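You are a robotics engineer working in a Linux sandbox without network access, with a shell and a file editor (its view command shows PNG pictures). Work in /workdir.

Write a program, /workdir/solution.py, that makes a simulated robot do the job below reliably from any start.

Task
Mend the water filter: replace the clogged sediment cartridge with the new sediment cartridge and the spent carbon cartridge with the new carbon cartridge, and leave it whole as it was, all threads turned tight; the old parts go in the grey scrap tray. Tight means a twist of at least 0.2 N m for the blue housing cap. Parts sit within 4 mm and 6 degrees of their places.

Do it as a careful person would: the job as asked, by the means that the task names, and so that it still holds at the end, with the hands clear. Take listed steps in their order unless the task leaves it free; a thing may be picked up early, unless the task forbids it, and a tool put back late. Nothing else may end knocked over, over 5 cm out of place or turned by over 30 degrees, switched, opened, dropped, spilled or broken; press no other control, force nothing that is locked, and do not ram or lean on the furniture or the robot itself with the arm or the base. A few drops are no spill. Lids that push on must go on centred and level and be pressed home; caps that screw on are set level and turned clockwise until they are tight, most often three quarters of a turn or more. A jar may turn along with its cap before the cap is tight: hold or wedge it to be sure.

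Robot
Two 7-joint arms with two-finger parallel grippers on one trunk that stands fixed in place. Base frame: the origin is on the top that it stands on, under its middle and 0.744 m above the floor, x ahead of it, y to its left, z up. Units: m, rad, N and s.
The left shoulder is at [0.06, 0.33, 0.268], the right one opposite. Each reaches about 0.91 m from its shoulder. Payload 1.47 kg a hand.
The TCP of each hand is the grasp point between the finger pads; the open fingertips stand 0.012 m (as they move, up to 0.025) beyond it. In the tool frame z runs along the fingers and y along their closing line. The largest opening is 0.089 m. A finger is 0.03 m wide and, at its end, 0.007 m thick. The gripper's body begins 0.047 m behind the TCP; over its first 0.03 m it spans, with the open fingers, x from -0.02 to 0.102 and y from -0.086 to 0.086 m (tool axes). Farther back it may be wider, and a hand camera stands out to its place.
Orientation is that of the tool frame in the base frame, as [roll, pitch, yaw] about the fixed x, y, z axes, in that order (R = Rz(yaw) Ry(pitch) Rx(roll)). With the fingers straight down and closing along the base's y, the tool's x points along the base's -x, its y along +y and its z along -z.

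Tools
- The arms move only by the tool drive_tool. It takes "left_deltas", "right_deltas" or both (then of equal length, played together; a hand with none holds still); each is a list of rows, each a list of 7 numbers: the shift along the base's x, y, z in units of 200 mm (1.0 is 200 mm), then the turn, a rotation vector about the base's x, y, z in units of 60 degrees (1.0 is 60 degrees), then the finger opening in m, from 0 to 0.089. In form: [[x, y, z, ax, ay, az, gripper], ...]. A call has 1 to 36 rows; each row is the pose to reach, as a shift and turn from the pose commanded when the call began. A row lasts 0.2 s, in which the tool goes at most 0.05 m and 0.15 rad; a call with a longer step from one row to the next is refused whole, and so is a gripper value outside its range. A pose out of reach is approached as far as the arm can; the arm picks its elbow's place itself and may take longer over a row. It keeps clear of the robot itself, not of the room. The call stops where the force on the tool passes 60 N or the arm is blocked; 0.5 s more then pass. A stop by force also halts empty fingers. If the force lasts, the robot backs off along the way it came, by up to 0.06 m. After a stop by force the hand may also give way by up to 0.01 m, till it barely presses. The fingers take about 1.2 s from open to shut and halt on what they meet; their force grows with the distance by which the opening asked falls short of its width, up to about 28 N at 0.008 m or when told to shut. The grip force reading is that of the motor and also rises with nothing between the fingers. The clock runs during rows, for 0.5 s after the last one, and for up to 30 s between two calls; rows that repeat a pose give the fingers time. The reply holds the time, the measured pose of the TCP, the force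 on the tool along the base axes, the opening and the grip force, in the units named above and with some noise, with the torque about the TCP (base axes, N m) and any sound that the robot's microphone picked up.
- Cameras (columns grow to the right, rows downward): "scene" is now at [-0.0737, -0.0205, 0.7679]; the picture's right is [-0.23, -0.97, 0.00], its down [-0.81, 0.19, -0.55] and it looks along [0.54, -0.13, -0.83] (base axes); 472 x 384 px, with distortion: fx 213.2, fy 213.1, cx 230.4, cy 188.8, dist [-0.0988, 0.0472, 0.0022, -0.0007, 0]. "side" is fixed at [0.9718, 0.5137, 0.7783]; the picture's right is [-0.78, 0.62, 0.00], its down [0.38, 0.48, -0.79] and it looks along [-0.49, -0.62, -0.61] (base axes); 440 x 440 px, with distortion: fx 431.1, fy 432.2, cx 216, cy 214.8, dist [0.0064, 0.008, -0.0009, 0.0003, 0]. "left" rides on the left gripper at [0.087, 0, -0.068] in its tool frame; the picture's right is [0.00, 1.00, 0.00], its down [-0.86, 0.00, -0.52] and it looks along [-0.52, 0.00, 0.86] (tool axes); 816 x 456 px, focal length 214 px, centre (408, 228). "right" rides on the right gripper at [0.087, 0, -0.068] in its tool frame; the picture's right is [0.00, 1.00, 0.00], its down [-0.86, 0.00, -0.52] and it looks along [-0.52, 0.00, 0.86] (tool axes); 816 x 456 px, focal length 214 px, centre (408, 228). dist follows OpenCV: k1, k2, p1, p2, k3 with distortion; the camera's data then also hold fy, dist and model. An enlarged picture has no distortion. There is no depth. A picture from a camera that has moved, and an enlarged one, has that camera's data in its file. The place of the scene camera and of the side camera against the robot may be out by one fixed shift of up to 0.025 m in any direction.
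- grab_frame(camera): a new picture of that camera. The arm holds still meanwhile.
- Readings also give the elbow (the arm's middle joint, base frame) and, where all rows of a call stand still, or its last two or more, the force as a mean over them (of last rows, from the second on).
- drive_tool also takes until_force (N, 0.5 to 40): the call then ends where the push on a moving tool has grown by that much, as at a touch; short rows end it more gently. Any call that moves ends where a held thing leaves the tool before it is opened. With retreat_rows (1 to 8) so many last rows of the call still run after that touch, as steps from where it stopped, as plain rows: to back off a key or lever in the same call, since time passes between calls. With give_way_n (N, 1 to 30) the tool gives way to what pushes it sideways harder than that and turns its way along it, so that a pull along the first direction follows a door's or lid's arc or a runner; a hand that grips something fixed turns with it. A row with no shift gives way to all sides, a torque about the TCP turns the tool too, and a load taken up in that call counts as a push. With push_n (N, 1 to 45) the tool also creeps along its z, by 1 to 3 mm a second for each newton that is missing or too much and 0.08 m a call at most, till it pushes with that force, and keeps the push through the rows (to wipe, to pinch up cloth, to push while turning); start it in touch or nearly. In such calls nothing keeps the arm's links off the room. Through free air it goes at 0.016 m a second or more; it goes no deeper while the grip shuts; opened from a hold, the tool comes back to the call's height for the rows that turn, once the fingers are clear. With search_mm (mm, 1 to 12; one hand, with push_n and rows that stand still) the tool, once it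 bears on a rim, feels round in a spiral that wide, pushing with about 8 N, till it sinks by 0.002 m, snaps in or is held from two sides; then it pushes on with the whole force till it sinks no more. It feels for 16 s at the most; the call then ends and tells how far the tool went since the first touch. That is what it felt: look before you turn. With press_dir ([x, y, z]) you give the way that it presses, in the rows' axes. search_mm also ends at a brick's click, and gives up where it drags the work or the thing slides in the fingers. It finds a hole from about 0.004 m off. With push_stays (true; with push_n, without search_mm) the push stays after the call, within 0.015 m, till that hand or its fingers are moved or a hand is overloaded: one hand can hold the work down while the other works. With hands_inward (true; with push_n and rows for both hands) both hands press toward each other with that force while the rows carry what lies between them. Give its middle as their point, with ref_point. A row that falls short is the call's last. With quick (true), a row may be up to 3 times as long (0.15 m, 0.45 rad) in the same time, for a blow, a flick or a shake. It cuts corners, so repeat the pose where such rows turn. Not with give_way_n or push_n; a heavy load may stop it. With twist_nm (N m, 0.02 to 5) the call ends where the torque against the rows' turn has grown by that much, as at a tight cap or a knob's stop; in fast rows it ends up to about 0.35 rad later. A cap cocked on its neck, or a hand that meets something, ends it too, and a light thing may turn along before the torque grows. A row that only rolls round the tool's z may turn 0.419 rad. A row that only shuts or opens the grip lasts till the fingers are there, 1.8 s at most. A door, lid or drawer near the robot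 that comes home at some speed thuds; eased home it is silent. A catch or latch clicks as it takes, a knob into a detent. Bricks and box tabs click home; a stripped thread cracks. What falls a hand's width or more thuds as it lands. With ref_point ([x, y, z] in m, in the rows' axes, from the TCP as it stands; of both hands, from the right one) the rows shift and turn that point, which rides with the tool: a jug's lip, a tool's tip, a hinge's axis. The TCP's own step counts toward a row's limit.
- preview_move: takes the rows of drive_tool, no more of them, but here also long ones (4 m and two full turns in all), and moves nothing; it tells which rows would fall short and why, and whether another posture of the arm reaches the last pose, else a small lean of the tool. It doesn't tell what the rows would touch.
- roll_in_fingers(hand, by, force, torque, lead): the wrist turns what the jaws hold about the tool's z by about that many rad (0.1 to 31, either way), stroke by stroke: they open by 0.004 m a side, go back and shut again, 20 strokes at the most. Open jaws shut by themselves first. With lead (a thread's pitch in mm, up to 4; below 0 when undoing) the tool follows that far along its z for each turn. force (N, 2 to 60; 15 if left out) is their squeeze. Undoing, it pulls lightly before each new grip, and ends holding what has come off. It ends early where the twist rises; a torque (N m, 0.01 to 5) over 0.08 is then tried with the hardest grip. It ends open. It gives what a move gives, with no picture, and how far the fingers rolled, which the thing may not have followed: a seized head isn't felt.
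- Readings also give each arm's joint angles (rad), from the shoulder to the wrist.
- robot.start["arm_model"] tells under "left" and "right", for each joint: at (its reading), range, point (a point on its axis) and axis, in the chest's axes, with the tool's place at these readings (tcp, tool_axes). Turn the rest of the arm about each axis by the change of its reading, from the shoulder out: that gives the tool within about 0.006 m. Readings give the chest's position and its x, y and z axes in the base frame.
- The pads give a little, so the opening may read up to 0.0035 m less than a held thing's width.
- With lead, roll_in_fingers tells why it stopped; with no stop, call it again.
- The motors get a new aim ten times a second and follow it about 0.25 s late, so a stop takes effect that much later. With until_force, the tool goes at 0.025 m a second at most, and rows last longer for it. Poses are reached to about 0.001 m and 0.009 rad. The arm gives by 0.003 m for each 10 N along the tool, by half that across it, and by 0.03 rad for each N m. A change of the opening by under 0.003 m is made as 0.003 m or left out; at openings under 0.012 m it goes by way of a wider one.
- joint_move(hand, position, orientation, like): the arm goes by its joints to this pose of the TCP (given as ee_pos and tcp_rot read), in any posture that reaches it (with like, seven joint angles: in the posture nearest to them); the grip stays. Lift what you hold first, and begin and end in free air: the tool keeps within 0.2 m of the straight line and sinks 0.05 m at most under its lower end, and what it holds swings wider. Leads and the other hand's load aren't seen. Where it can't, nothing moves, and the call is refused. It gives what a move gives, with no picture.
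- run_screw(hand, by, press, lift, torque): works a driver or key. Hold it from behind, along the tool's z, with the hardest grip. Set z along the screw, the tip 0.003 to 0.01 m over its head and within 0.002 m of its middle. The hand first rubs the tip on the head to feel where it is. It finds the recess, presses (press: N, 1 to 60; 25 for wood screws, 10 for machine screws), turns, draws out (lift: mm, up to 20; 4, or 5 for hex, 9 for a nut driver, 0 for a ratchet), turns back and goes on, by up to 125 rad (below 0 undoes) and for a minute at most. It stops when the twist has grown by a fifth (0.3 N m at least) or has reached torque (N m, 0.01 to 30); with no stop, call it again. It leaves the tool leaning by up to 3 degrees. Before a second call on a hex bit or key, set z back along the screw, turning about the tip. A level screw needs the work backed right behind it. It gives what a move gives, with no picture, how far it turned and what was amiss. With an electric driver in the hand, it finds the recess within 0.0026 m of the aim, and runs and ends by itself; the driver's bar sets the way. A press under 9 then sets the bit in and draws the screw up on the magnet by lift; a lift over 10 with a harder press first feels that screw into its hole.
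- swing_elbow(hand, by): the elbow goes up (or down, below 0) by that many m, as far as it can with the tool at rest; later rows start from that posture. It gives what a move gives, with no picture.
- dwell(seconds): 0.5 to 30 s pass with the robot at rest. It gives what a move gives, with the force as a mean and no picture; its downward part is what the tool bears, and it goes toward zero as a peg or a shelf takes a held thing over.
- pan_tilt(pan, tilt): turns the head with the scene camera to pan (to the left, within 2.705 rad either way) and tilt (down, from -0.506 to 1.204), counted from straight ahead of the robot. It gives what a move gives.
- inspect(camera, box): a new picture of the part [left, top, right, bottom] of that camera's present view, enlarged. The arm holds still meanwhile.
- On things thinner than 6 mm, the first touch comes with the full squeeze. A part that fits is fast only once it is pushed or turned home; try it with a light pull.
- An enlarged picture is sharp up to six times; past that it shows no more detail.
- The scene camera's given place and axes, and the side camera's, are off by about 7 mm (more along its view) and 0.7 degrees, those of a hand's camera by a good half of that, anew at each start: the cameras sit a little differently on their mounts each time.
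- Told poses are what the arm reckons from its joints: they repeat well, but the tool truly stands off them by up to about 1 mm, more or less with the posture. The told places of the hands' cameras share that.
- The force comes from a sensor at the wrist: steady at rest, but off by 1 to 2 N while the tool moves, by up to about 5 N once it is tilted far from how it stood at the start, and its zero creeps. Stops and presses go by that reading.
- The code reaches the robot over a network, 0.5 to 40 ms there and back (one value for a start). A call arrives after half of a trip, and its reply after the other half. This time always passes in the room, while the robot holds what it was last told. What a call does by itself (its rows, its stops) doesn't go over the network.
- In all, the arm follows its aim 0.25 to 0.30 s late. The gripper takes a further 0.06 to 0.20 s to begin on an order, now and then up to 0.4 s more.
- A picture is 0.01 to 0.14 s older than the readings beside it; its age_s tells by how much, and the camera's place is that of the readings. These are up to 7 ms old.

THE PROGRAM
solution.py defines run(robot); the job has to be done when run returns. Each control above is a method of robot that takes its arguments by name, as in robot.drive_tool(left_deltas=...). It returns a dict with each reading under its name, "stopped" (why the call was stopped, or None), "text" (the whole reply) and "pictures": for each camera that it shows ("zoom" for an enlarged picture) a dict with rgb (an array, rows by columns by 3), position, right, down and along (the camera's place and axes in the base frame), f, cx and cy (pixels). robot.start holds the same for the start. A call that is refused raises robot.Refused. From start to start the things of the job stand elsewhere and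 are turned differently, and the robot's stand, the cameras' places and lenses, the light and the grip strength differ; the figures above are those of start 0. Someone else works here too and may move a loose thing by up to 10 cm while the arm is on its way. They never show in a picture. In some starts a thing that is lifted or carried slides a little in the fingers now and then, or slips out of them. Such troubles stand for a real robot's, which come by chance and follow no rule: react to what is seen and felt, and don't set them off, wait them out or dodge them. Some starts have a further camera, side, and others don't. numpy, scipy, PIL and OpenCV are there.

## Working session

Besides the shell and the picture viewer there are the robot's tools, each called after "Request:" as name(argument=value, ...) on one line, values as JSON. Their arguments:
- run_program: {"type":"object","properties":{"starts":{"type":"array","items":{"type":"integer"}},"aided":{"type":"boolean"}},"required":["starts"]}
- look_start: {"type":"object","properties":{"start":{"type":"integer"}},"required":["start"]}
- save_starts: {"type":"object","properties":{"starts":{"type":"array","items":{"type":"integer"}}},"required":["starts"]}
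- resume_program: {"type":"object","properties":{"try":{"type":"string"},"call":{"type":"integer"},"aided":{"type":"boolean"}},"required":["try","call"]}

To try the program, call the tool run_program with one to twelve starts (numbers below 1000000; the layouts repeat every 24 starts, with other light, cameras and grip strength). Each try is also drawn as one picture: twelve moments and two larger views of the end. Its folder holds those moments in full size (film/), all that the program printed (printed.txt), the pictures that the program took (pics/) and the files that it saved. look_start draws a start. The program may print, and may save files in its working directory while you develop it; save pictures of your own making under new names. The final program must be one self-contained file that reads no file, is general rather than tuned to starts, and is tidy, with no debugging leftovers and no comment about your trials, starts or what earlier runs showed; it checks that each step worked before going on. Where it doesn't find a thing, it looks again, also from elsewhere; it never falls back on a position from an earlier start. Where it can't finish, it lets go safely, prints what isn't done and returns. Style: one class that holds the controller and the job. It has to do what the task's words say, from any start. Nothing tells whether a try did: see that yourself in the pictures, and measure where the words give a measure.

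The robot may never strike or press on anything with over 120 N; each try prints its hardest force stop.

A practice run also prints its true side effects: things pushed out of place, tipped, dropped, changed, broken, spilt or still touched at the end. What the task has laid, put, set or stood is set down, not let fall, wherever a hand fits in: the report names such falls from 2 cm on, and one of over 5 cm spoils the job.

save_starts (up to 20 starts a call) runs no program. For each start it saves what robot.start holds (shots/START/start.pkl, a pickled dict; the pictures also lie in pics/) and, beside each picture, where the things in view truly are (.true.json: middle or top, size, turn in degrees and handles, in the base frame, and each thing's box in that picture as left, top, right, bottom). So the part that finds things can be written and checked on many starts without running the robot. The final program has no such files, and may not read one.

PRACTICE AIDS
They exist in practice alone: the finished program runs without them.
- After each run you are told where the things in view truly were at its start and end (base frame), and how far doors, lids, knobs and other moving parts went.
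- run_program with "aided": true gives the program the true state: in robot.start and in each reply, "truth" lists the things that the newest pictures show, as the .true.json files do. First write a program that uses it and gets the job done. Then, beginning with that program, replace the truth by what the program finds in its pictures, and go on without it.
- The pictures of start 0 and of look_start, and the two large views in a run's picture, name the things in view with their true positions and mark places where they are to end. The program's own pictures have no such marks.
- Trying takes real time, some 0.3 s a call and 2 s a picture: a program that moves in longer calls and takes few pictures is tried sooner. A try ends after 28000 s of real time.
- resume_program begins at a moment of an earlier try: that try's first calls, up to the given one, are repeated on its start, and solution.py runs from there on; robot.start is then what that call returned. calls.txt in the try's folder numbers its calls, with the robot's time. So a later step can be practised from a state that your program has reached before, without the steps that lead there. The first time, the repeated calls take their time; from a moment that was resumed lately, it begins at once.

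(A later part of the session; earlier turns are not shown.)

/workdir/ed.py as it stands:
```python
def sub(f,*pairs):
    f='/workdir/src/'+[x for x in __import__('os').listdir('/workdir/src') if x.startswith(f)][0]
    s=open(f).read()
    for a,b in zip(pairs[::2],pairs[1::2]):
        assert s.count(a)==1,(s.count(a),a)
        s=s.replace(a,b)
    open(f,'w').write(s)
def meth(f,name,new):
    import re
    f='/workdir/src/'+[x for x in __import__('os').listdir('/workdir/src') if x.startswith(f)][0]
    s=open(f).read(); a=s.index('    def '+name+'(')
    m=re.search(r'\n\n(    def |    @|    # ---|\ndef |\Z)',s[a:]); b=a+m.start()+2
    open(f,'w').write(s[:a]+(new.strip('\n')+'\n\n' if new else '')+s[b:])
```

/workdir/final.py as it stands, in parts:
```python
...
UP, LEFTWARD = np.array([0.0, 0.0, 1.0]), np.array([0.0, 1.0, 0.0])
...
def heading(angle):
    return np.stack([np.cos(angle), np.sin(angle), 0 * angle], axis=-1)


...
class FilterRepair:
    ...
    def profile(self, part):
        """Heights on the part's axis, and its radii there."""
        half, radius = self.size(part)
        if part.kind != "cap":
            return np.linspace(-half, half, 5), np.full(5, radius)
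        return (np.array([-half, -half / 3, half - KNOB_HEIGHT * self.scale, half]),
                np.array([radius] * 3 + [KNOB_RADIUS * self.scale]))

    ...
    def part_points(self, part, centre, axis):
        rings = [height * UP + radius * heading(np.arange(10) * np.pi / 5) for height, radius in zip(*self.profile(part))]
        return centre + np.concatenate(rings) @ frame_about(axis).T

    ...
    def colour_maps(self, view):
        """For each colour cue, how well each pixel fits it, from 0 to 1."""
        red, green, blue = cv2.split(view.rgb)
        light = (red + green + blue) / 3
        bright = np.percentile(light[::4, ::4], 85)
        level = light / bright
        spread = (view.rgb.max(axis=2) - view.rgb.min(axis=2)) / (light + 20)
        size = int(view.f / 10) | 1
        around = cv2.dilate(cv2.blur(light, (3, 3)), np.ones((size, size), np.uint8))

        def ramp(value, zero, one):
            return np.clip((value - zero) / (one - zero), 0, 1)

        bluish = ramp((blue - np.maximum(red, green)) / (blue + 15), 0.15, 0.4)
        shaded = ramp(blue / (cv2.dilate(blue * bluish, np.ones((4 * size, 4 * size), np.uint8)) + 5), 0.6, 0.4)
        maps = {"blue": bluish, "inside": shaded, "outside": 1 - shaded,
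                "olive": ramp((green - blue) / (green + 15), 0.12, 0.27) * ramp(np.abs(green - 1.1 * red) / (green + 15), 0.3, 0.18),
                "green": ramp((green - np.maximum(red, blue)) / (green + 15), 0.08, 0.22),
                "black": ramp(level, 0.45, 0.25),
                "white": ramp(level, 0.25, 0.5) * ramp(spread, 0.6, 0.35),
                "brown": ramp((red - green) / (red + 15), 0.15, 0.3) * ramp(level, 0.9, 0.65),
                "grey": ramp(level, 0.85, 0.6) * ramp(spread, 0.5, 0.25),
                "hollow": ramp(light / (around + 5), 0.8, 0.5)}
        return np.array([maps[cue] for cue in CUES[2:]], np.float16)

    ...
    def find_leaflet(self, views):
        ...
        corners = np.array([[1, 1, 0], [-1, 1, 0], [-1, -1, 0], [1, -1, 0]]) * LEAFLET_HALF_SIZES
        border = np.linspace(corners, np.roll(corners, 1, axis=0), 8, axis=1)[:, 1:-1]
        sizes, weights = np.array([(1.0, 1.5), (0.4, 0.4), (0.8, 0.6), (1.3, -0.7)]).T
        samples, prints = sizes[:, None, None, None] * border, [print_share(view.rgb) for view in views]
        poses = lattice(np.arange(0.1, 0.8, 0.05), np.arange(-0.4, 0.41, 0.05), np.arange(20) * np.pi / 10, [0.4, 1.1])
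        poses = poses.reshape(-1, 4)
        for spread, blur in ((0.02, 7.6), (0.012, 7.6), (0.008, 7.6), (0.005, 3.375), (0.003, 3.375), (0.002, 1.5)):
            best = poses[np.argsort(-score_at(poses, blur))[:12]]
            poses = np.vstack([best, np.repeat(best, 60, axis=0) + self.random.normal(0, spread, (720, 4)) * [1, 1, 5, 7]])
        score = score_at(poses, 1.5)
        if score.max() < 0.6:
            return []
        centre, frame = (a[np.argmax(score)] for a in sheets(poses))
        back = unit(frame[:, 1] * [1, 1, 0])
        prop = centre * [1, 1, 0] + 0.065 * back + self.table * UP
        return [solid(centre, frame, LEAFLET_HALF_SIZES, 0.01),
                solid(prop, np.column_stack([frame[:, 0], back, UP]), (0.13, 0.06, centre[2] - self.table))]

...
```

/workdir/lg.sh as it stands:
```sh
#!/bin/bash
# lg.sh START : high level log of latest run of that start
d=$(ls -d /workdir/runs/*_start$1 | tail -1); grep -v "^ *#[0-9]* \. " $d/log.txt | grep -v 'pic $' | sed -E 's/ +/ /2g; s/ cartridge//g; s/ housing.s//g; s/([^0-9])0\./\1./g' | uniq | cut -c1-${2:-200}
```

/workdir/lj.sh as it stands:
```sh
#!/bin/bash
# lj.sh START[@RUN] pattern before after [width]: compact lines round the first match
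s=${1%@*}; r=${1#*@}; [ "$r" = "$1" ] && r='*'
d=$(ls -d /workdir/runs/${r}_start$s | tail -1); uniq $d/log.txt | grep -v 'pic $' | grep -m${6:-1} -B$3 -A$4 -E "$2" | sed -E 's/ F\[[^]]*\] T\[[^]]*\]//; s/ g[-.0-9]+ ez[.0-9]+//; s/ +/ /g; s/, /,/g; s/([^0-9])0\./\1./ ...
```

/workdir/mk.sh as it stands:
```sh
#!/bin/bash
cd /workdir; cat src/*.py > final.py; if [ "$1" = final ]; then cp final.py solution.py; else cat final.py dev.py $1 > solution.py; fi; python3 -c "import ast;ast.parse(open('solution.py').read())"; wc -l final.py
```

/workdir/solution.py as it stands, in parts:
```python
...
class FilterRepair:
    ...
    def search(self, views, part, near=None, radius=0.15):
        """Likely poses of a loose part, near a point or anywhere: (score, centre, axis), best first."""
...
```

Request:
run_program(starts=[63,111,135,106,96,105,159], aided=true)

```text
start 63: the program ran to its end; ended at 737 s after 399 calls; force stops 0; side effects: none; picture: runs/025_start63/film.png
truly, at the start (base frame, m): three stage water filter middle [0.51, -0.217, 0.056], turned 32.0 degrees; new sediment cartridge middle [0.045, -0.231, 0.015], turned 91.0 degrees; new carbon cartridge middle [0.257, -0.269, 0.065], turned -41.0 degrees; resin cartridge middle [0.586, -0.184, 0.087], turned 32.0 degrees; blue housing cap middle [0.437, -0.278, 0.142], turned 32.0 degrees; blue housing cap middle [0.512, -0.231, 0.142], turned 32.0 degrees; blue housing cap middle [0.586, -0.184, 0.142], turned 32.0 degrees; clogged sediment cartridge middle [0.437, -0.278, 0.087], turned 32.0 degrees; spent carbon cartridge middle [0.512, -0.231, 0.087], turned 32.0 degrees; filter scrap top [0.817, -0.143, -0.004], turned 11.0 degrees; cartridge board middle [0.201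, -0.215, -0.003], turned 0.0 degrees; water filter leaflet middle [0.496, 0.209, 0.125], turned 12.0 degrees
truly, at the end (base frame, m): three stage water filter middle [0.51, -0.215, 0.056], turned 31.0 degrees; new sediment cartridge middle [0.436, -0.273, 0.087], turned -175.0 degrees; new carbon cartridge middle [0.511, -0.229, 0.087], turned -136.0 degrees; resin cartridge middle [0.586, -0.184, 0.087], turned 31.0 degrees; blue housing cap middle [0.435, -0.274, 0.142], turned -42.0 degrees; blue housing cap middle [0.511, -0.229, 0.142], turned -31.0 degrees; blue housing cap middle [0.587, -0.184, 0.142], turned 31.0 degrees; clogged sediment cartridge middle [0.815, -0.185, 0.058], turned -27.0 degrees; spent carbon cartridge middle [0.769, -0.104, 0.058], turned 17.0 degrees; filter scrap top [0.817, -0.143, -0.004], turned 11.0 degrees
The filter is mended. |  sim 736.6 wall 889

start 111: the program ran to its end; ended at 781 s after 412 calls; force stops 0; side effects: none; picture: runs/025_start111/film.png
truly, at the start (base frame, m): three stage water filter middle [0.51, -0.217, 0.056], turned 32.0 degrees; new sediment cartridge middle [0.054, -0.23, 0.015], turned 91.0 degrees; new carbon cartridge middle [0.257, -0.269, 0.065], turned -41.0 degrees; resin cartridge middle [0.586, -0.184, 0.087], turned 32.0 degrees; blue housing cap middle [0.437, -0.278, 0.142], turned 32.0 degrees; blue housing cap middle [0.512, -0.231, 0.142], turned 32.0 degrees; blue housing cap middle [0.586, -0.184, 0.142], turned 32.0 degrees; clogged sediment cartridge middle [0.437, -0.278, 0.087], turned 32.0 degrees; spent carbon cartridge middle [0.512, -0.231, 0.087], turned 32.0 degrees; filter scrap top [0.817, -0.143, -0.004], turned 11.0 degrees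; water filter leaflet middle [0.498, 0.206, 0.125], turned 12.0 degrees; cartridge board middle [0.201, -0.215, -0.003], turned 0.0 degrees
truly, at the end (base frame, m): three stage water filter middle [0.509, -0.218, 0.056], turned 32.0 degrees; new sediment cartridge middle [0.436, -0.278, 0.087], turned -178.0 degrees; new carbon cartridge middle [0.51, -0.231, 0.087], turned -131.0 degrees; resin cartridge middle [0.585, -0.184, 0.087], turned 32.0 degrees; blue housing cap middle [0.436, -0.278, 0.142], turned -154.0 degrees; blue housing cap middle [0.511, -0.231, 0.142], turned -125.0 degrees; blue housing cap middle [0.585, -0.184, 0.142], turned 32.0 degrees; clogged sediment cartridge middle [0.818, -0.183, 0.058], turned -25.0 degrees; spent carbon cartridge middle [0.769, -0.106, 0.058], turned 23.0 degrees; filter scrap top [0.817, -0.143, -0.004], turned 11.0 degrees
Trouble: the new sediment cartridge is not where it was. | The filter is mended. |  sim 780.5 wall 966

start 135: the program ran to its end; ended at 825 s after 450 calls; force stops 0; side effects: none; picture: runs/025_start135/film.png
truly, at the start (base frame, m): three stage water filter middle [0.51, -0.217, 0.056], turned 32.0 degrees; new sediment cartridge middle [0.063, -0.23, 0.015], turned 90.0 degrees; new carbon cartridge middle [0.257, -0.269, 0.065], turned -41.0 degrees; resin cartridge middle [0.586, -0.184, 0.087], turned 32.0 degrees; blue housing cap middle [0.437, -0.278, 0.142], turned 32.0 degrees; blue housing cap middle [0.512, -0.231, 0.142], turned 32.0 degrees; blue housing cap middle [0.586, -0.184, 0.142], turned 32.0 degrees; clogged sediment cartridge middle [0.437, -0.278, 0.087], turned 32.0 degrees; spent carbon cartridge middle [0.512, -0.231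, 0.087], turned 32.0 degrees; filter scrap top [0.817, -0.143, -0.004], turned 11.0 degrees; water filter leaflet middle [0.497, 0.203, 0.125], turned 13.0 degrees; cartridge board middle [0.201, -0.215, -0.003], turned 0.0 degrees
truly, at the end (base frame, m): three stage water filter middle [0.51, -0.217, 0.056], turned 32.0 degrees; new sediment cartridge middle [0.437, -0.278, 0.087], turned 153.0 degrees; new carbon cartridge middle [0.512, -0.23, 0.087], turned 3.0 degrees; resin cartridge middle [0.585, -0.184, 0.087], turned 32.0 degrees; blue housing cap middle [0.437, -0.278, 0.142], turned -41.0 degrees; blue housing cap middle [0.511, -0.231, 0.142], turned -33.0 degrees; blue housing cap middle [0.585, -0.184, 0.142], turned 32.0 degrees; clogged sediment cartridge middle [0.82, -0.184, 0.058], turned -27.0 degrees; spent carbon cartridge middle [0.765, -0.107, 0.058], turned 18.0 degrees; filter scrap top [0.817, -0.143, -0.004], turned 11.0 degrees
Trouble: the new carbon cartridge does not go home. | The filter is mended. |  sim 825.4 wall 979

start 106: the program ran to its end; ended at 666 s after 366 calls; force stops 0; side effects: none; picture: runs/025_start106/film.png
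truly, at the start (base frame, m): three stage water filter middle [0.612, -0.057, 0.063], turned 112.0 degrees; new sediment cartridge middle [0.433, -0.393, 0.062], turned -124.0 degrees; new carbon cartridge middle [0.651, -0.232, 0.046], turned -162.0 degrees; resin cartridge middle [0.593, 0.023, 0.093], turned 112.0 degrees; blue housing cap middle [0.659, -0.139, 0.151], turned -130.0 degrees; blue housing cap middle [0.626, -0.058, 0.15], turned 168.0 degrees; blue housing cap middle [0.593, 0.023, 0.149], turned 112.0 degrees; clogged sediment cartridge middle [0.659, -0.139, 0.093], turned 112.0 degrees; spent carbon cartridge middle [0.626, -0.058, 0.093], turned 112.0 degrees; filter scrap top [0.496, 0.223, 0.003], turned 90.0 degrees; water filter leaflet middle [0.21, -0.068, 0.132], turned 92.0 degrees; grey scrap tray middle [0.496, 0.223, 0.017], turned 90.0 degrees
truly, at the end (base frame, m): three stage water filter middle [0.612, -0.058, 0.063], turned 112.0 degrees; new sediment cartridge middle [0.659, -0.141, 0.093], turned -154.0 degrees; new carbon cartridge middle [0.627, -0.061, 0.093], turned -23.0 degrees; resin cartridge middle [0.593, 0.023, 0.093], turned 112.0 degrees; blue housing cap middle [0.658, -0.141, 0.149], turned 114.0 degrees; blue housing cap middle [0.626, -0.059, 0.149], turned 57.0 degrees; blue housing cap middle [0.593, 0.023, 0.149], turned 112.0 degrees; clogged sediment cartridge middle [0.448, 0.227, 0.066], turned 112.0 degrees; spent carbon cartridge middle [0.541, 0.225, 0.066], turned 156.0 degrees; filter scrap top [0.496, 0.223, 0.003], turned 90.0 degrees
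The filter is mended. |  sim 666.1 wall 821

start 96: the program ran to its end; ended at 661 s after 346 calls; force stops 0; side effects: none; picture: runs/025_start96/film.png
truly, at the start (base frame, m): three stage water filter middle [0.454, -0.224, 0.057], turned 2.0 degrees; new sediment cartridge middle [0.141, -0.199, 0.066], turned 45.0 degrees; new carbon cartridge middle [0.182, -0.122, 0.066], turned 56.0 degrees; resin cartridge middle [0.533, -0.233, 0.087], turned 2.0 degrees; blue housing cap middle [0.364, -0.238, 0.141], turned 2.0 degrees; blue housing cap middle [0.448, -0.236, 0.141], turned 2.0 degrees; blue housing cap middle [0.533, -0.233, 0.141], turned 2.0 degrees; clogged sediment cartridge middle [0.364, -0.238, 0.087], turned 2.0 degrees; spent carbon cartridge middle [0.448, -0.236, 0.087], turned 2.0 degrees; filter scrap top [0.763, -0.177, 0.0], turned -9.0 degrees; water filter leaflet middle [0.517, 0.122, 0.129], turned 0.0 degrees; cartridge board middle [0.204, -0.217, 0.001], turned 1.0 degrees
truly, at the end (base frame, m): three stage water filter middle [0.454, -0.224, 0.057], turned 2.0 degrees; new sediment cartridge middle [0.363, -0.238, 0.087], turned -166.0 degrees; new carbon cartridge middle [0.448, -0.237, 0.087], turned 115.0 degrees; resin cartridge middle [0.533, -0.233, 0.087], turned 2.0 degrees; blue housing cap middle [0.364, -0.238, 0.141], turned 55.0 degrees; blue housing cap middle [0.448, -0.236, 0.141], turned 122.0 degrees; blue housing cap middle [0.532, -0.233, 0.141], turned 2.0 degrees; clogged sediment cartridge middle [0.752, -0.22, 0.06], turned 76.0 degrees; spent carbon cartridge middle [0.769, -0.132, 0.06], turned 17.0 degrees; filter scrap top [0.763, -0.177, 0.0], turned -9.0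 degrees
The filter is mended. |  sim 661.2 wall 808

start 105: the program ran to its end; ended at 669 s after 348 calls; force stops 0; side effects: none; picture: runs/025_start105/film.png
truly, at the start (base frame, m): three stage water filter middle [0.606, 0.032, 0.052], turned 52.0 degrees; new sediment cartridge middle [0.586, -0.282, 0.06], turned 53.0 degrees; new carbon cartridge middle [0.495, -0.323, 0.051], turned 1.0 degrees; resin cartridge middle [0.663, 0.086, 0.081], turned 52.0 degrees; blue housing cap middle [0.56, -0.046, 0.135], turned 52.0 degrees; blue housing cap middle [0.612, 0.02, 0.135], turned 110.0 degrees; blue housing cap middle [0.663, 0.086, 0.135], turned 52.0 degrees; clogged sediment cartridge middle [0.56, -0.046, 0.081], turned 52.0 degrees; spent carbon cartridge middle [0.612, 0.02, 0.081], turned 52.0 degrees; filter scrap top [0.576, 0.342, -0.005], turned 90.0 degrees; cartridge board middle [0.511, -0.233, -0.004], turned 74.0 degrees; water filter leaflet middle [0.226, 0.092, 0.124], turned 83.0 degrees
truly, at the end (base frame, m): three stage water filter middle [0.604, 0.032, 0.052], turned 49.0 degrees; new sediment cartridge middle [0.555, -0.043, 0.081], turned -38.0 degrees; new carbon cartridge middle [0.609, 0.022, 0.081], turned 43.0 degrees; resin cartridge middle [0.663, 0.084, 0.081], turned 50.0 degrees; blue housing cap middle [0.554, -0.044, 0.135], turned 110.0 degrees; blue housing cap middle [0.609, 0.02, 0.135], turned 71.0 degrees; blue housing cap middle [0.664, 0.083, 0.135], turned 49.0 degrees; clogged sediment cartridge middle [0.527, 0.372, 0.055], turned 150.0 degrees; spent carbon cartridge middle [0.528, 0.29, 0.055], turned 10.0 degrees; filter scrap top [0.576, 0.342, -0.005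], turned 90.0 degrees
The filter is mended. |  sim 669.2 wall 839

start 159: the program ran to its end; ended at 920 s after 501 calls; force stops 0; side effects: none; picture: runs/025_start159/film.png
truly, at the start (base frame, m): three stage water filter middle [0.51, -0.217, 0.056], turned 32.0 degrees; new sediment cartridge middle [0.055, -0.232, 0.015], turned 91.0 degrees; new carbon cartridge middle [0.257, -0.269, 0.065], turned -41.0 degrees; resin cartridge middle [0.586, -0.184, 0.087], turned 32.0 degrees; blue housing cap middle [0.437, -0.278, 0.142], turned 32.0 degrees; blue housing cap middle [0.512, -0.231, 0.142], turned 32.0 degrees; blue housing cap middle [0.586, -0.184, 0.142], turned 32.0 degrees; clogged sediment cartridge middle [0.437, -0.278, 0.087], turned 32.0 degrees; spent carbon cartridge middle [0.512, -0.231, 0.087], turned 32.0 degrees; filter scrap top [0.817, -0.143, -0.004], turned 11.0 degrees; water filter leaflet middle [0.496, 0.209, 0.125], turned 12.0 degrees; cartridge board middle [0.201, -0.215, -0.003], turned 0.0 degrees
truly, at the end (base frame, m): three stage water filter middle [0.51, -0.218, 0.056], turned 32.0 degrees; new sediment cartridge middle [0.438, -0.278, 0.087], turned 176.0 degrees; new carbon cartridge middle [0.511, -0.231, 0.087], turned 44.0 degrees; resin cartridge middle [0.586, -0.184, 0.087], turned 32.0 degrees; blue housing cap middle [0.437, -0.278, 0.142], turned -95.0 degrees; blue housing cap middle [0.512, -0.231, 0.142], turned -33.0 degrees; blue housing cap middle [0.586, -0.184, 0.142], turned 32.0 degrees; clogged sediment cartridge middle [0.819, -0.187, 0.058], turned -19.0 degrees; spent carbon cartridge middle [0.812, -0.099, 0.058], turned 23.0 degrees; filter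 scrap top [0.817, -0.143, -0.004], turned 11.0 degrees
Trouble: the sediment housing's cap slipped out of the fingers. | The filter is mended. |  sim 919.5 wall 1089
```

```bash
cd /workdir && for d in runs/025_*; do echo $d $(grep -c 'REFUSED' $d/log.txt) $(grep -ih 'hardest\|so far' $d/log.txt $d/printed.txt $d/calls.txt | tail -1 | cut -c1-10,250-420); done; ./lj.sh 135 'does not go home' 22 12 230; ./lj.sh 159 'slipped' 12 6 200
```

```text
runs/025_start105 0
runs/025_start106 0
runs/025_start111 0
runs/025_start135 0
runs/025_start159 2
runs/025_start63 0
runs/025_start96 0
 = polish <new carbon [ .2563 -.269 .0628] [ . -. 1.]> -> .6749 (.1s)
 = plan <new carbon [ .2563 -.269 .0628] [ . -. 1.]> -> plan(right c1.11 hold([.0196 . .0606],[-.389 -. -.921]) open .070 [[ .2611 -.2662 .1263],z[-.34 -.2 -.92]]) (.4s)
 > pick plan(right c1.11 hold([.0196 . .0606],[-.389 -. -.921]) open .070 [[ .2611 -.2662 .1263],z[-.34 -.2 -.92]]) [V,V]
 #345 . r t616.8 p[.2877,-.2076,.233] q[.49,-.77,.0,2.66,.0,1.25,-1.99] w.0698 
 #346 . rJ t619.7 p[.261,-.2665,.1918] q[.36,-.53,.01,2.61,-.06,1.46,-.14] w.0698 
 = polish <new carbon [ .2563 -.2693 .063 ] [. . 1.]> -> .6917 (.2s)
 #349 . r t620.7 p[.2611,-.2665,.1919] q[.36,-.53,.01,2.61,-.06,1.46,-.14] w.0698 
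 #350 . r t624.0 p[.2607,-.2666,.1265] q[.36,-.42,.02,2.73,-.06,1.22,-.13] w.0698 {'until_force': 5} 
 #351 . r t626.0 p[.2609,-.2665,.1268] q[.36,-.42,.01,2.73,-.06,1.22,-.13] w.0456 
 #352 . r t627.3 p[.2604,-.2668,.142] q[.36,-.45,.01,2.71,-.06,1.28,-.13] w.0456 {'until_force': 7} 
 #353 . r t628.4 p[.2601,-.2667,.1775] q[.36,-.52,.02,2.64,-.06,1.41,-.14] w.0456 
 #354 . rJ t629.5 p[.2705,-.2635,.2101] q[.35,-.67,.02,2.64,-.06,1.41,-.14] w.0456 
 #355 . rJ t632.4 p[.3799,-.2393,.5912] q[.01,-.7,.01,1.84,.36,1.42,.98] w.0456 
 #356 . rJ t634.8 p[.5143,-.2353,.2632] q[.01,.09,.02,1.84,.36,1.41,.99] w.0456 
 = carry_to -> [[[ .5141 -.2355 .1476],z[-.19 .34 -.92]],.0700] (.2s)
 #358 . r t635.5 p[.514,-.2352,.2639] q[.01,.09,.02,1.84,.36,1.42,.99] w.0456 
 #359 . r t640.4 p[.5146,-.2352,.1638] q[.02,.18,.03,2.01,.39,1.16,.9] w.0456 {'until_force': 3.5} STOP stopped in row 21 (right hand): the force on the tool changed by as much as was asked; the commanded pose now 
 = lower [[ .5141 -.2355 .1476],z[-.19 .34 -.92]] -> .0162 (.0s)
 #360 . r t657.6 p[.5175,-.2337,.164] q[.02,.22,.03,1.96,.36,1.2,.88] w.0456 {'push_n': 4,'search_mm': 6,'press_dir': [0,0,-1]} 
 #361 . r t658.3 p[.5167,-.2341,.1639] q[.02,.2,.03,2.0,.38,1.17,.9] w.0456 
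 #362 . r t659.2 p[.5162,-.2342,.1639] q[.02,.2,.03,1.99,.38,1.18,.9] w.0456 {'until_force': 3.5} STOP stopped in row 1 (right hand): the force on the tool changed by as much as was asked; the commanded pose now l 
 = lower [[ .5175 -.2337 .1476],z[-.19 .34 -.92]] -> .0163 (.0s)
 !! insert_new: the new carbon does not go home
Trouble: the new carbon does not go home.
> recover
 #363 . r t661.6 p[.5168,-.2341,.2834] q[.01,.1,.02,1.77,.35,1.48,1.0] w.0456 
 > set_down [goal[ .488 -.008 .052],goal[.548 .016 .052],goal[ .296 -.044 .052]..8]
 #364 . rJ t663.3 p[.5092,-.2345,.3505] q[.01,-.05,.02,1.78,.35,1.47,1.0] w.0456 
 #365 . rJ t664.9 p[.4983,-.0016,.3292] q[.57,.32,.02,1.33,.12,1.57,.31] w.0456 
 #366 . rJ t666.7 p[.4938,-.0064,.1653] q[.56,.62,.03,1.33,.11,1.57,.31] w.0456 
 = carry_to -> [[[ .4933 -.0066 .1153],z[-.38 -.1 -.92]],.0700] (.1s)
 #368 . r t667.4 p[.4938,-.0064,.1653] q[.56,.62,.03,1.33,.11,1.57,.31] w.0456 
 #369 . r t669.8 p[.4936,-.0067,.132] q[.56,.65,.03,1.39,.1,1.49,.3] w.0456 {'until_force': 3.5} STOP stopped in row 8 (right hand): the force on the tool changed by as much as was asked; the commanded pose now l 
 = lower [[ .4933 -.0066 .1153],z[-.38 -.1 -.92]] .0200 -> .0167 (.0s)
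 #370 . r t671.3 p[.4936,-.0067,.132] q[.56,.65,.03,1.39,.1,1.49,.3] w.0698 
 = polish <sediment cap [ .429 -.0919 .0248] [ . -. 1.]> -> .7252 (.1s)
 = plan <sediment cap [ .429 -.0919 .0248] [ . -. 1.]> -> plan(right c.00 hold([. . .0424],[-. -. -1.]) open .066 [[ .429 -.0919 .0673],z[-. . -1.]]) (.1s)
 > pick plan(right c.00 hold([. . .0424],[-. -. -1.]) open .066 [[ .429 -.0919 .0673],z[-. . -1.]]) [V,V]
 #217 . r t396.6 p[.3945,-.0721,.2142] q[.66,-.14,-.01,2.23,-.0,1.05,-1.28] w.066 
 #218 . rJ t398.6 p[.4285,-.0921,.1318] q[.58,.03,-.0,2.3,.0,.81,-.22] w.066 
 = polish <sediment cap [ .4289 -.0917 .0248] [-. . 1.]> -> .4956 (.1s)
 #221 . r t399.5 p[.4285,-.092,.1322] q[.58,.03,-.0,2.3,.0,.81,-.22] w.066 
 #222 . r t402.7 p[.4287,-.0917,.067] q[.57,.17,.0,2.35,.0,.62,-.22] w.066 {'until_force': 5} 
 #223 . r t404.4 p[.4286,-.0917,.0669] q[.57,.17,.0,2.35,-.0,.62,-.22] w.0436 
 #224 . r t405.6 p[.4286,-.0923,.0823] q[.57,.13,.0,2.34,-.0,.67,-.22] w.0436 {'until_force': 7} 
 #225 . r t406.7 p[.4286,-.092,.1167] q[.57,.06,.0,2.31,-.0,.77,-.22] w.0436 
 #226 . rJ t408.3 p[.4482,-.0806,.3268] q[.55,-.39,.02,2.31,.02,.77,-.23] w.0196 STOP stopped (right hand): the held thing left the tool; the commanded pose is now the measured one ['stopped (right ha
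 !! carry_to: the sediment cap slipped out of the fingers
Trouble: the sediment cap slipped out of the fingers.
> recover
 #227 . r t410.5 p[.4479,-.0807,.3247] q[.55,-.39,.02,2.31,.01,.77,-.23] w.06 
 #228 . r t412.0 p[.4436,-.0758,.3896] q[.55,-.4,.04,2.14,.01,.96,-.22] w.06 
 #229 . r t415.5 p[.444,-.076,.3894] q[.55,-.4,.03,2.14,.01,.96,-.22] w.06 {'seconds': 3} 
 #230 . rJ t418.1 p[.5125,-.2509,.272] q[.21,-.06,-.04,1.98,-.0,1.22,-1.84] w.06 
```

```bash
cd /workdir && cp -r src src_b5 && awk 'length>120{print FILENAME": "FNR": "length}' src/*.py; python3 - <<'E'
import re,ast
s=open('final.py').read(); t=ast.parse(s)
names=set()
for n in ast.walk(t):
    if isinstance(n,ast.FunctionDef): names.add(n.name)
for n in t.body:
    if isinstance(n,ast.Assign):
        for x in ast.walk(n.targets[0]):
            if isinstance(x,ast.Name): names.add(x.id)
for n in names:
    if len(re.findall(r'\b'+n+r'\b',s))<2: print('unused',n)
for f in ast.walk(t):
    if isinstance(f,ast.FunctionDef):
        st={x.id for x in ast.walk(f) if isinstance(x,ast.Name) and isinstance(x.ctx,ast.Store)}|{a.arg for a in f.args.args}
        ld={x.id for x in ast.walk(f) if isinstance(x,ast.Name) and isinstance(x.ctx,ast.Load)}
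        if st-ld-{'_','self'}: print(f.name,st-ld-{'_','self'})
E
./lg.sh 159 150 | sed -n '/slipped/,/> screw/p' | head -50; grep REFUSED runs/025_start159/log.txt | cut -c1-330
```

```text
src/20_model.py: 104: 122
src/30_vision.py: 43: 133
src/40_find.py: 116: 123
unused __init__
  !! carry_to: the sediment cap slipped out of the fingers
Trouble: the sediment cap slipped out of the fingers.
> recover
 #232 pic TRUE blue housing[.649, .084, .028]y-56t119
 = refit_filter -> True [ .5119 -.2309 6.8495] (.4s)
> close_housing 0
 > take <sediment cap [ .4639 -.0704 .0281] [. . 1.]> [goal[ .438 -.278 .139]]
  > locate <sediment cap [ .4639 -.0704 .0281] [. . 1.]>
   = search <sediment cap [ .4639 -.0704 .0281] [. . 1.]> [ .4639 -.0704 .0281] -> [[.6506,[ .637 -.1703 .0507],[-.4363 -.153 .8867]],[.4557,[ .6333 -
   = search <sediment cap [ .637 -.1703 .0507] [-.44 -.15 .89]> [ .637 -.1703 .0507] -> [[.2008,[ .4589 -.2557 .1433],[-.1043 .0946 .99 ]],[.1421,[ .5
   > scan .0000
   = search <sediment cap [ .637 -.1703 .0507] [-.44 -.15 .89]> -> [[.5785,[.6518 .0852 .0246],[-.7483 -.4162 -.5166]],[.3024,[.6503 .0888 .0305],[-.1
   = search <sediment cap [.6518 .0852 .0246] [-.75 -.42 -.52]> [.6518 .0852 .0246] -> [[.6787,[.6507 .0852 .0224],[-.7187 -.4645 -.5174]],[.6719,[.65
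   = polish <sediment cap [.6493 .084 .025 ] [-.75 -.44 -.49]> -> .5368 (.1s)
  > restand <sediment cap [.6493 .084 .025 ] [-.75 -.44 -.49]> [V,V,V] [ .4378 -.278 .1392]
   = plan <sediment cap [.6493 .084 .025 ] [-.75 -.44 -.49]> -> plan(left c1.12 hold([.0026 . .0098],[ .993 -. -.121]) open .089 [[.6461 .0821 .0345],
   > pick plan(left c1.12 hold([.0026 . .0098],[ .993 -. -.121]) open .089 [[.6461 .0821 .0345],z[ .51 .3 -.81]]) [V,V,V]
    = polish <sediment cap [.6496 .0844 .0254] [-.75 -.44 -.5 ]> -> .5189 (.2s)
   > set_down [goal[ .464 -.056 .023],goal[ .464 -.056 .024],goal[ .464 -.056 .024]..104]
    = carry_to -> [[[ .4544 -.0534 .0346],z[ .87 -.26 -.43]],.0890] (.7s)
    = lower [[ .4544 -.0534 .0346],z[ .87 -.26 -.43]] .0200 -> .0028 (.0s)
    #294 pic TRUE blue housing[.462, -.061, .028]y74t0
    = in_sight <sediment cap [ .4644 -.0565 .0355] [.33 . .95]> -> True (.0s)
  > locate <sediment cap [ .4644 -.0565 .0355] [.33 . .95]>
   = search <sediment cap [ .4644 -.0565 .0355] [.33 . .95]> [ .4644 -.0565 .0355] -> [[.5848,[ .462 -.0606 .0315],[. . 1.]],[.5796,[ .4618 -.0608 .03
   = polish <sediment cap [ .4625 -.0611 .0245] [. . 1.]> -> .6459 (.2s)
  = plan <sediment cap [ .4625 -.0611 .0245] [. . 1.]> -> plan(right c.71 hold([. . .0424],[-. -. -1.]) open .066 [[ .4625 -.0611 .0669],z[-. -. -1.]]
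  > pick plan(right c.71 hold([. . .0424],[-. -. -1.]) open .066 [[ .4625 -.0611 .0669],z[-. -. -1.]]) [V,V]
   = polish <sediment cap [ .4625 -.061 .0246] [ . -. 1.]> -> .6778 (.2s)
 = carry_to -> [[[ .4378 -.278 .1817],z[ . . -1.]],.0661] (.2s)
 = lower [[ .4378 -.278 .1897],z[ . . -1.]] -> .0001 (.0s)
 > screw <sediment cap [ .4378 -.278 .1472] [. . 1.]>
    REFUSED joint_move it found no way there; nothing moved {'position': array([ 0.35, -0.18,  0.24]), 'like': array([ 0.95,  0.06,  0.16,  2.37,  0.3 , -0.15,  0.48])}
    REFUSED joint_move it found no way there; nothing moved {'position': array([ 0.32, -0.12,  0.15]), 'like': array([ 1.06,  0.05,  0.05,  2.56,  0.35, -0.15,  0.52])}
```

```bash
cd /workdir && python3 - <<'E'
from ed import *
sub('20','''        rings = [height * UP + radius * heading(np.arange(10) * np.pi / 5) for height, radius in zip(*self.profile(part))]
''','''        circle = heading(np.arange(10) * np.pi / 5)
        rings = [height * UP + radius * circle for height, radius in zip(*self.profile(part))]
''')
sub('30','''        maps = {"blue": bluish, "inside": shaded, "outside": 1 - shaded,
                "olive": ramp((green - blue) / (green + 15), 0.12, 0.27) * ramp(np.abs(green - 1.1 * red) / (green + 15), 0.3, 0.18),
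''','''        yellowish = ramp(np.abs(green - 1.1 * red) / (green + 15), 0.3, 0.18)
        maps = {"blue": bluish, "inside": shaded, "outside": 1 - shaded,
                "olive": ramp((green - blue) / (green + 15), 0.12, 0.27) * yellowish,
''')
sub('40','''            poses = np.vstack([best, np.repeat(best, 60, axis=0) + self.random.normal(0, spread, (720, 4)) * [1, 1, 5, 7]])
''','''            steps = self.random.normal(0, spread, (720, 4)) * [1, 1, 5, 7]
            poses = np.vstack([best, np.repeat(best, 60, axis=0) + steps])
''')
E
./mk.sh final
```

```text
1699 final.py
```

Request:
run_program(starts=[208,209,210,211,212,213,214,215])

```text
start 208: the program ran to its end; ended at 682 s after 366 calls; force stops 0; side effects: none; picture: runs/026_start208/film.png
truly, at the start (base frame, m): three stage water filter middle [0.478, -0.252, 0.062], turned 7.0 degrees; new sediment cartridge middle [0.072, -0.176, 0.022], turned -92.0 degrees; new carbon cartridge middle [0.172, -0.263, 0.07], turned 133.0 degrees; resin cartridge middle [0.56, -0.254, 0.092], turned 7.0 degrees; blue housing cap middle [0.388, -0.274, 0.147], turned 7.0 degrees; blue housing cap middle [0.474, -0.264, 0.147], turned 7.0 degrees; blue housing cap middle [0.56, -0.254, 0.147], turned 7.0 degrees; clogged sediment cartridge middle [0.388, -0.274, 0.092], turned 7.0 degrees; spent carbon cartridge middle [0.474, -0.264, 0.092], turned 7.0 degrees; filter scrap top [0.795, -0.173, 0.004], turned 21.0 degrees; water filter leaflet middle [0.471, 0.166, 0.132], turned 8.0 degrees; cartridge board middle [0.227, -0.209, 0.004], turned -2.0 degrees
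truly, at the end (base frame, m): three stage water filter middle [0.479, -0.252, 0.062], turned 3.0 degrees; new sediment cartridge middle [0.388, -0.269, 0.092], turned 158.0 degrees; new carbon cartridge middle [0.474, -0.263, 0.092], turned -139.0 degrees; resin cartridge middle [0.56, -0.259, 0.092], turned 3.0 degrees; blue housing cap middle [0.387, -0.269, 0.147], turned 86.0 degrees; blue housing cap middle [0.473, -0.264, 0.147], turned -117.0 degrees; blue housing cap middle [0.56, -0.26, 0.147], turned 3.0 degrees; clogged sediment cartridge middle [0.77, -0.131, 0.065], turned 82.0 degrees; spent carbon cartridge middle [0.776, -0.236, 0.065], turned 20.0 degrees; filter scrap top [0.795, -0.173, 0.004], turned 21.0 degrees
The filter is mended.

start 209: the program ran to its end; ended at 634 s after 335 calls; force stops 0; side effects: none; picture: runs/026_start209/film.png
truly, at the start (base frame, m): three stage water filter middle [0.568, -0.263, 0.054], turned 9.0 degrees; new sediment cartridge middle [0.188, -0.214, 0.062], turned 60.0 degrees; new carbon cartridge middle [0.207, -0.293, 0.062], turned 114.0 degrees; resin cartridge middle [0.646, -0.263, 0.083], turned 9.0 degrees; blue housing cap middle [0.482, -0.288, 0.137], turned 75.0 degrees; blue housing cap middle [0.564, -0.275, 0.136], turned 9.0 degrees; blue housing cap middle [0.646, -0.263, 0.136], turned 9.0 degrees; clogged sediment cartridge middle [0.482, -0.288, 0.083], turned 9.0 degrees; spent carbon cartridge middle [0.564, -0.275, 0.083], turned 9.0 degrees; filter scrap top [0.827, -0.178, -0.002], turned 1.0 degrees; cartridge board middle [0.252, -0.232, -0.001], turned -4.0 degrees; water filter leaflet middle [0.554, 0.175, 0.126], turned -7.0 degrees
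truly, at the end (base frame, m): three stage water filter middle [0.568, -0.264, 0.054], turned 7.0 degrees; new sediment cartridge middle [0.482, -0.288, 0.083], turned 119.0 degrees; new carbon cartridge middle [0.564, -0.276, 0.083], turned 24.0 degrees; resin cartridge middle [0.646, -0.265, 0.083], turned 8.0 degrees; blue housing cap middle [0.481, -0.287, 0.136], turned 66.0 degrees; blue housing cap middle [0.563, -0.276, 0.136], turned -4.0 degrees; blue housing cap middle [0.646, -0.265, 0.136], turned 7.0 degrees; clogged sediment cartridge middle [0.823, -0.221, 0.057], turned 54.0 degrees; spent carbon cartridge middle [0.783, -0.131, 0.057], turned 8.0 degrees; filter scrap top [0.827, -0.178, -0.002], turned 1.0 degrees
The filter is mended.

start 210: the program ran to its end; ended at 620 s after 353 calls; force stops 0; side effects: none; picture: runs/026_start210/film.png
truly, at the start (base frame, m): three stage water filter middle [0.591, -0.06, 0.05], turned 101.0 degrees; new sediment cartridge middle [0.428, -0.385, 0.058], turned -123.0 degrees; new carbon cartridge middle [0.638, -0.297, 0.058], turned -116.0 degrees; resin cartridge middle [0.587, 0.017, 0.079], turned 101.0 degrees; blue housing cap middle [0.62, -0.143, 0.13], turned 101.0 degrees; blue housing cap middle [0.603, -0.063, 0.132], turned -80.0 degrees; blue housing cap middle [0.587, 0.017, 0.13], turned 101.0 degrees; clogged sediment cartridge middle [0.62, -0.143, 0.079], turned 101.0 degrees; spent carbon cartridge middle [0.603, -0.063, 0.079], turned 101.0 degrees; filter scrap top [0.554, 0.23, -0.005], turned 97.0 degrees; water filter leaflet middle [0.193, -0.014, 0.124], turned 92.0 degrees; cartridge board middle [0.545, -0.353, -0.004], turned 83.0 degrees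; grey scrap tray middle [0.554, 0.23, 0.01], turned 97.0 degrees
truly, at the end (base frame, m): three stage water filter middle [0.591, -0.061, 0.05], turned 106.0 degrees; new sediment cartridge middle [0.624, -0.142, 0.079], turned -165.0 degrees; new carbon cartridge middle [0.604, -0.064, 0.079], turned -168.0 degrees; resin cartridge middle [0.582, 0.015, 0.079], turned 105.0 degrees; blue housing cap middle [0.626, -0.141, 0.13], turned 71.0 degrees; blue housing cap middle [0.603, -0.063, 0.13], turned 139.0 degrees; blue housing cap middle [0.58, 0.015, 0.13], turned 106.0 degrees; clogged sediment cartridge middle [0.6, 0.177, 0.053], turned 103.0 degrees; spent carbon cartridge middle [0.514, 0.222, 0.053], turned 54.0 degrees; filter scrap top [0.554, 0.23, -0.005], turned 97.0 degrees
Trouble: the carbon housing's cap slipped out of the fingers.
The filter is mended.

start 211: the program ran to its end; ended at 705 s after 410 calls; force stops 0; side effects: none; picture: runs/026_start211/film.png
truly, at the start (base frame, m): three stage water filter middle [0.631, 0.064, 0.06], turned 98.0 degrees; new sediment cartridge middle [0.599, -0.371, 0.021], turned 179.0 degrees; new carbon cartridge middle [0.345, -0.248, 0.021], turned -90.0 degrees; resin cartridge middle [0.632, 0.142, 0.089], turned 98.0 degrees; blue housing cap middle [0.655, -0.023, 0.143], turned 141.0 degrees; blue housing cap middle [0.643, 0.06, 0.143], turned -150.0 degrees; blue housing cap middle [0.632, 0.142, 0.142], turned 98.0 degrees; clogged sediment cartridge middle [0.655, -0.023, 0.089], turned 98.0 degrees; spent carbon cartridge middle [0.643, 0.06, 0.089], turned 98.0 degrees; filter scrap top [0.559, 0.359, 0.004], turned 81.0 degrees; water filter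 leaflet middle [0.21, 0.083, 0.132], turned 85.0 degrees; cartridge board middle [0.551, -0.208, 0.005], turned 90.0 degrees
truly, at the end (base frame, m): three stage water filter middle [0.631, 0.064, 0.06], turned 98.0 degrees; new sediment cartridge middle [0.656, -0.021, 0.089], turned 146.0 degrees; new carbon cartridge middle [0.644, 0.06, 0.089], turned -101.0 degrees; resin cartridge middle [0.632, 0.142, 0.089], turned 98.0 degrees; blue housing cap middle [0.655, -0.023, 0.142], turned 57.0 degrees; blue housing cap middle [0.643, 0.06, 0.142], turned 101.0 degrees; blue housing cap middle [0.632, 0.142, 0.142], turned 98.0 degrees; clogged sediment cartridge middle [0.601, 0.347, 0.063], turned 158.0 degrees; spent carbon cartridge middle [0.512, 0.357, 0.063], turned 173.0 degrees; filter scrap top [0.559, 0.359, 0.004], turned 81.0 degrees
The filter is mended.

start 212: the program ran to its end; ended at 581 s after 323 calls; force stops 0; side effects: none; picture: runs/026_start212/film.png
truly, at the start (base frame, m): three stage water filter middle [0.562, -0.048, 0.056], turned 89.0 degrees; new sediment cartridge middle [0.551, -0.434, 0.066], turned -84.0 degrees; new carbon cartridge middle [0.489, -0.285, 0.066], turned 155.0 degrees; resin cartridge middle [0.574, 0.031, 0.086], turned 89.0 degrees; blue housing cap middle [0.573, -0.138, 0.142], turned -117.0 degrees; blue housing cap middle [0.573, -0.054, 0.142], turned -102.0 degrees; blue housing cap middle [0.574, 0.031, 0.14], turned 89.0 degrees; clogged sediment cartridge middle [0.573, -0.138, 0.086], turned 89.0 degrees; spent carbon cartridge middle [0.573, -0.054, 0.086], turned 89.0 degrees; filter scrap top [0.573, 0.222, -0.001], turned 92.0 degrees; water filter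 leaflet middle [0.167, 0.003, 0.128], turned 87.0 degrees; cartridge board middle [0.489, -0.355, 0.0], turned 86.0 degrees
truly, at the end (base frame, m): three stage water filter middle [0.562, -0.048, 0.056], turned 89.0 degrees; new sediment cartridge middle [0.573, -0.138, 0.086], turned -145.0 degrees; new carbon cartridge middle [0.573, -0.053, 0.086], turned -115.0 degrees; resin cartridge middle [0.574, 0.031, 0.086], turned 89.0 degrees; blue housing cap middle [0.572, -0.139, 0.14], turned 135.0 degrees; blue housing cap middle [0.573, -0.054, 0.14], turned 150.0 degrees; blue housing cap middle [0.574, 0.031, 0.14], turned 89.0 degrees; clogged sediment cartridge middle [0.528, 0.222, 0.059], turned 89.0 degrees; spent carbon cartridge middle [0.617, 0.23, 0.059], turned 164.0 degrees; filter scrap top [0.573, 0.222, -0.001], turned 92.0 degrees
The filter is mended.

start 213: the program ran to its end; ended at 704 s after 381 calls; force stops 0; side effects: none; picture: runs/026_start213/film.png
truly, at the start (base frame, m): three stage water filter middle [0.583, 0.025, 0.062], turned 74.0 degrees; new sediment cartridge middle [0.563, -0.201, 0.07], turned -162.0 degrees; new carbon cartridge middle [0.519, -0.428, 0.021], turned 1.0 degrees; resin cartridge middle [0.617, 0.1, 0.093], turned 74.0 degrees; blue housing cap middle [0.569, -0.068, 0.148], turned 74.0 degrees; blue housing cap middle [0.593, 0.016, 0.149], turned 148.0 degrees; blue housing cap middle [0.617, 0.1, 0.148], turned 74.0 degrees; clogged sediment cartridge middle [0.569, -0.068, 0.093], turned 74.0 degrees; spent carbon cartridge middle [0.593, 0.016, 0.093], turned 74.0 degrees; filter scrap top [0.551, 0.31, 0.003], turned 90.0 degrees; water filter leaflet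 middle [0.186, 0.045, 0.131], turned 82.0 degrees; cartridge board middle [0.552, -0.255, 0.003], turned 90.0 degrees
truly, at the end (base frame, m): three stage water filter middle [0.582, 0.024, 0.062], turned 74.0 degrees; new sediment cartridge middle [0.57, -0.07, 0.093], turned 106.0 degrees; new carbon cartridge middle [0.592, 0.015, 0.093], turned -116.0 degrees; resin cartridge middle [0.616, 0.099, 0.093], turned 74.0 degrees; blue housing cap middle [0.568, -0.069, 0.148], turned 122.0 degrees; blue housing cap middle [0.592, 0.015, 0.148], turned -180.0 degrees; blue housing cap middle [0.616, 0.099, 0.148], turned 74.0 degrees; clogged sediment cartridge middle [0.593, 0.301, 0.065], turned 149.0 degrees; spent carbon cartridge middle [0.503, 0.31, 0.065], turned 179.0 degrees; filter scrap top [0.551, 0.31, 0.003], turned 90.0 degrees
The filter is mended.

start 214: the program ran to its end; ended at 593 s after 324 calls; force stops 0; side effects: none; picture: runs/026_start214/film.png
truly, at the start (base frame, m): three stage water filter middle [0.57, -0.01, 0.058], turned 72.0 degrees; new sediment cartridge middle [0.589, -0.271, 0.067], turned -10.0 degrees; new carbon cartridge middle [0.557, -0.359, 0.067], turned -120.0 degrees; resin cartridge middle [0.606, 0.063, 0.088], turned 72.0 degrees; blue housing cap middle [0.554, -0.101, 0.143], turned 72.0 degrees; blue housing cap middle [0.58, -0.019, 0.143], turned 72.0 degrees; blue housing cap middle [0.606, 0.063, 0.143], turned 72.0 degrees; clogged sediment cartridge middle [0.554, -0.101, 0.088], turned 72.0 degrees; spent carbon cartridge middle [0.58, -0.019, 0.088], turned 72.0 degrees; filter scrap top [0.562, 0.28, 0.0], turned 92.0 degrees; water filter leaflet middle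 [0.212, 0.03, 0.128], turned 90.0 degrees; grey scrap tray middle [0.562, 0.28, 0.013], turned 92.0 degrees
truly, at the end (base frame, m): three stage water filter middle [0.57, -0.01, 0.058], turned 72.0 degrees; new sediment cartridge middle [0.554, -0.101, 0.088], turned -85.0 degrees; new carbon cartridge middle [0.579, -0.017, 0.088], turned -44.0 degrees; resin cartridge middle [0.606, 0.063, 0.088], turned 72.0 degrees; blue housing cap middle [0.554, -0.101, 0.143], turned 118.0 degrees; blue housing cap middle [0.58, -0.019, 0.143], turned 103.0 degrees; blue housing cap middle [0.606, 0.063, 0.143], turned 72.0 degrees; clogged sediment cartridge middle [0.51, 0.279, 0.061], turned 87.0 degrees; spent carbon cartridge middle [0.605, 0.281, 0.061], turned 177.0 degrees; filter scrap top [0.562, 0.28, 0.0], turned 92.0 degrees
The filter is mended.

start 215: the program ran to its end; ended at 697 s after 371 calls; force stops 0; side effects: none; picture: runs/026_start215/film.png
truly, at the start (base frame, m): three stage water filter middle [0.543, -0.211, 0.058], turned -14.0 degrees; new sediment cartridge middle [0.075, -0.214, 0.017], turned 92.0 degrees; new carbon cartridge middle [0.218, -0.291, 0.067], turned -19.0 degrees; resin cartridge middle [0.62, -0.243, 0.09], turned -14.0 degrees; blue housing cap middle [0.448, -0.199, 0.149], turned -179.0 degrees; blue housing cap middle [0.534, -0.221, 0.146], turned -14.0 degrees; blue housing cap middle [0.62, -0.243, 0.146], turned -14.0 degrees; clogged sediment cartridge middle [0.448, -0.199, 0.09], turned -14.0 degrees; spent carbon cartridge middle [0.534, -0.221, 0.09], turned -14.0 degrees; filter scrap top [0.835, -0.157, -0.002], turned -5.0 degrees; water filter leaflet middle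 [0.468, 0.19, 0.127], turned 1.0 degrees; cartridge board middle [0.236, -0.208, -0.001], turned -4.0 degrees
truly, at the end (base frame, m): three stage water filter middle [0.543, -0.211, 0.058], turned -15.0 degrees; new sediment cartridge middle [0.448, -0.198, 0.09], turned -34.0 degrees; new carbon cartridge middle [0.534, -0.222, 0.09], turned 56.0 degrees; resin cartridge middle [0.619, -0.244, 0.09], turned -15.0 degrees; blue housing cap middle [0.448, -0.199, 0.146], turned 68.0 degrees; blue housing cap middle [0.534, -0.221, 0.146], turned -115.0 degrees; blue housing cap middle [0.619, -0.244, 0.146], turned -15.0 degrees; clogged sediment cartridge middle [0.828, -0.2, 0.062], turned 31.0 degrees; spent carbon cartridge middle [0.797, -0.106, 0.062], turned 17.0 degrees; filter scrap top [0.835, -0.157, -0.002], turned -5.0 degrees
The filter is mended.
```

```bash
cd /workdir && cp solution.py fallback_1.py && cat > tq.py <<'E'
import glob,re,sys
for d in sorted(glob.glob(f'runs/{sys.argv[1]}_start*')):
    try: L=open(d+'/log.txt').read().split('\n')
    except: continue
    o=[]
    for i,l in enumerate(L):
        if '> tighten' in l:
            ind=len(l)-len(l.lstrip()); j=i+1
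            while len(L[j])-len(L[j].lstrip())>ind: j+=1
            T=lambda s:(re.search(r' T\[[^]]*, ([-.\d]+)\]',s) or [0,'?'])[1]
            o.append(f'{j-i-1}st {T(L[j-1])}/{T(L[j+1])}')
    txt='\n'.join(L)
    print(d[5:],o,'ref',txt.count('REFUSED'),(re.findall(r'[^\n\']*so far[^\n\']*',txt) or [''])[-1][-90:])
E
python3 tq.py 025; python3 tq.py 022
```

```text
025_start105 ['3st 0.46/0.0', '5st 0.52/0.0'] ref 0 
025_start106 ['8st 0.58/-0.02', '12st 0.48/0.0'] ref 0 
025_start111 ['8st 0.48/-0.02', '3st 0.49/-0.03'] ref 0 
025_start135 ['10st 0.83/-0.01', '3st 0.51/-0.01'] ref 0 
025_start159 ['6st 0.56/-0.02', '11st 0.54/-0.02'] ref 2 
025_start63 ['3st 0.56/-0.03', '4st 0.48/-0.04'] ref 0 
025_start96 ['2st 0.61/0.0', '5st 0.58/-0.01'] ref 0 
022_start100 ['8st 0.74/-0.01', '4st 0.49/-0.02'] ref 0 
022_start101 ['3st 0.57/-0.01', '2st 0.5/0.01'] ref 0 
022_start102 ['4st 0.51/0.01', '6st 0.58/0.01'] ref 0 
022_start104 ['3st 0.48/-0.01', '5st 0.46/-0.01'] ref 0 
022_start105 [] ref 0 
022_start106 ['4st 0.47/-0.01'] ref 0 stops so far: 5
022_start108 ['5st 0.53/0.01', '3st 0.51/0.01'] ref 0 
022_start111 [] ref 12 
022_start96 ['3st 0.54/-0.01', '5st 0.58/0.0'] ref 8 
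022_start97 ['16st 0.59/0.01', '11st 0.61/0.0'] ref 0 
```

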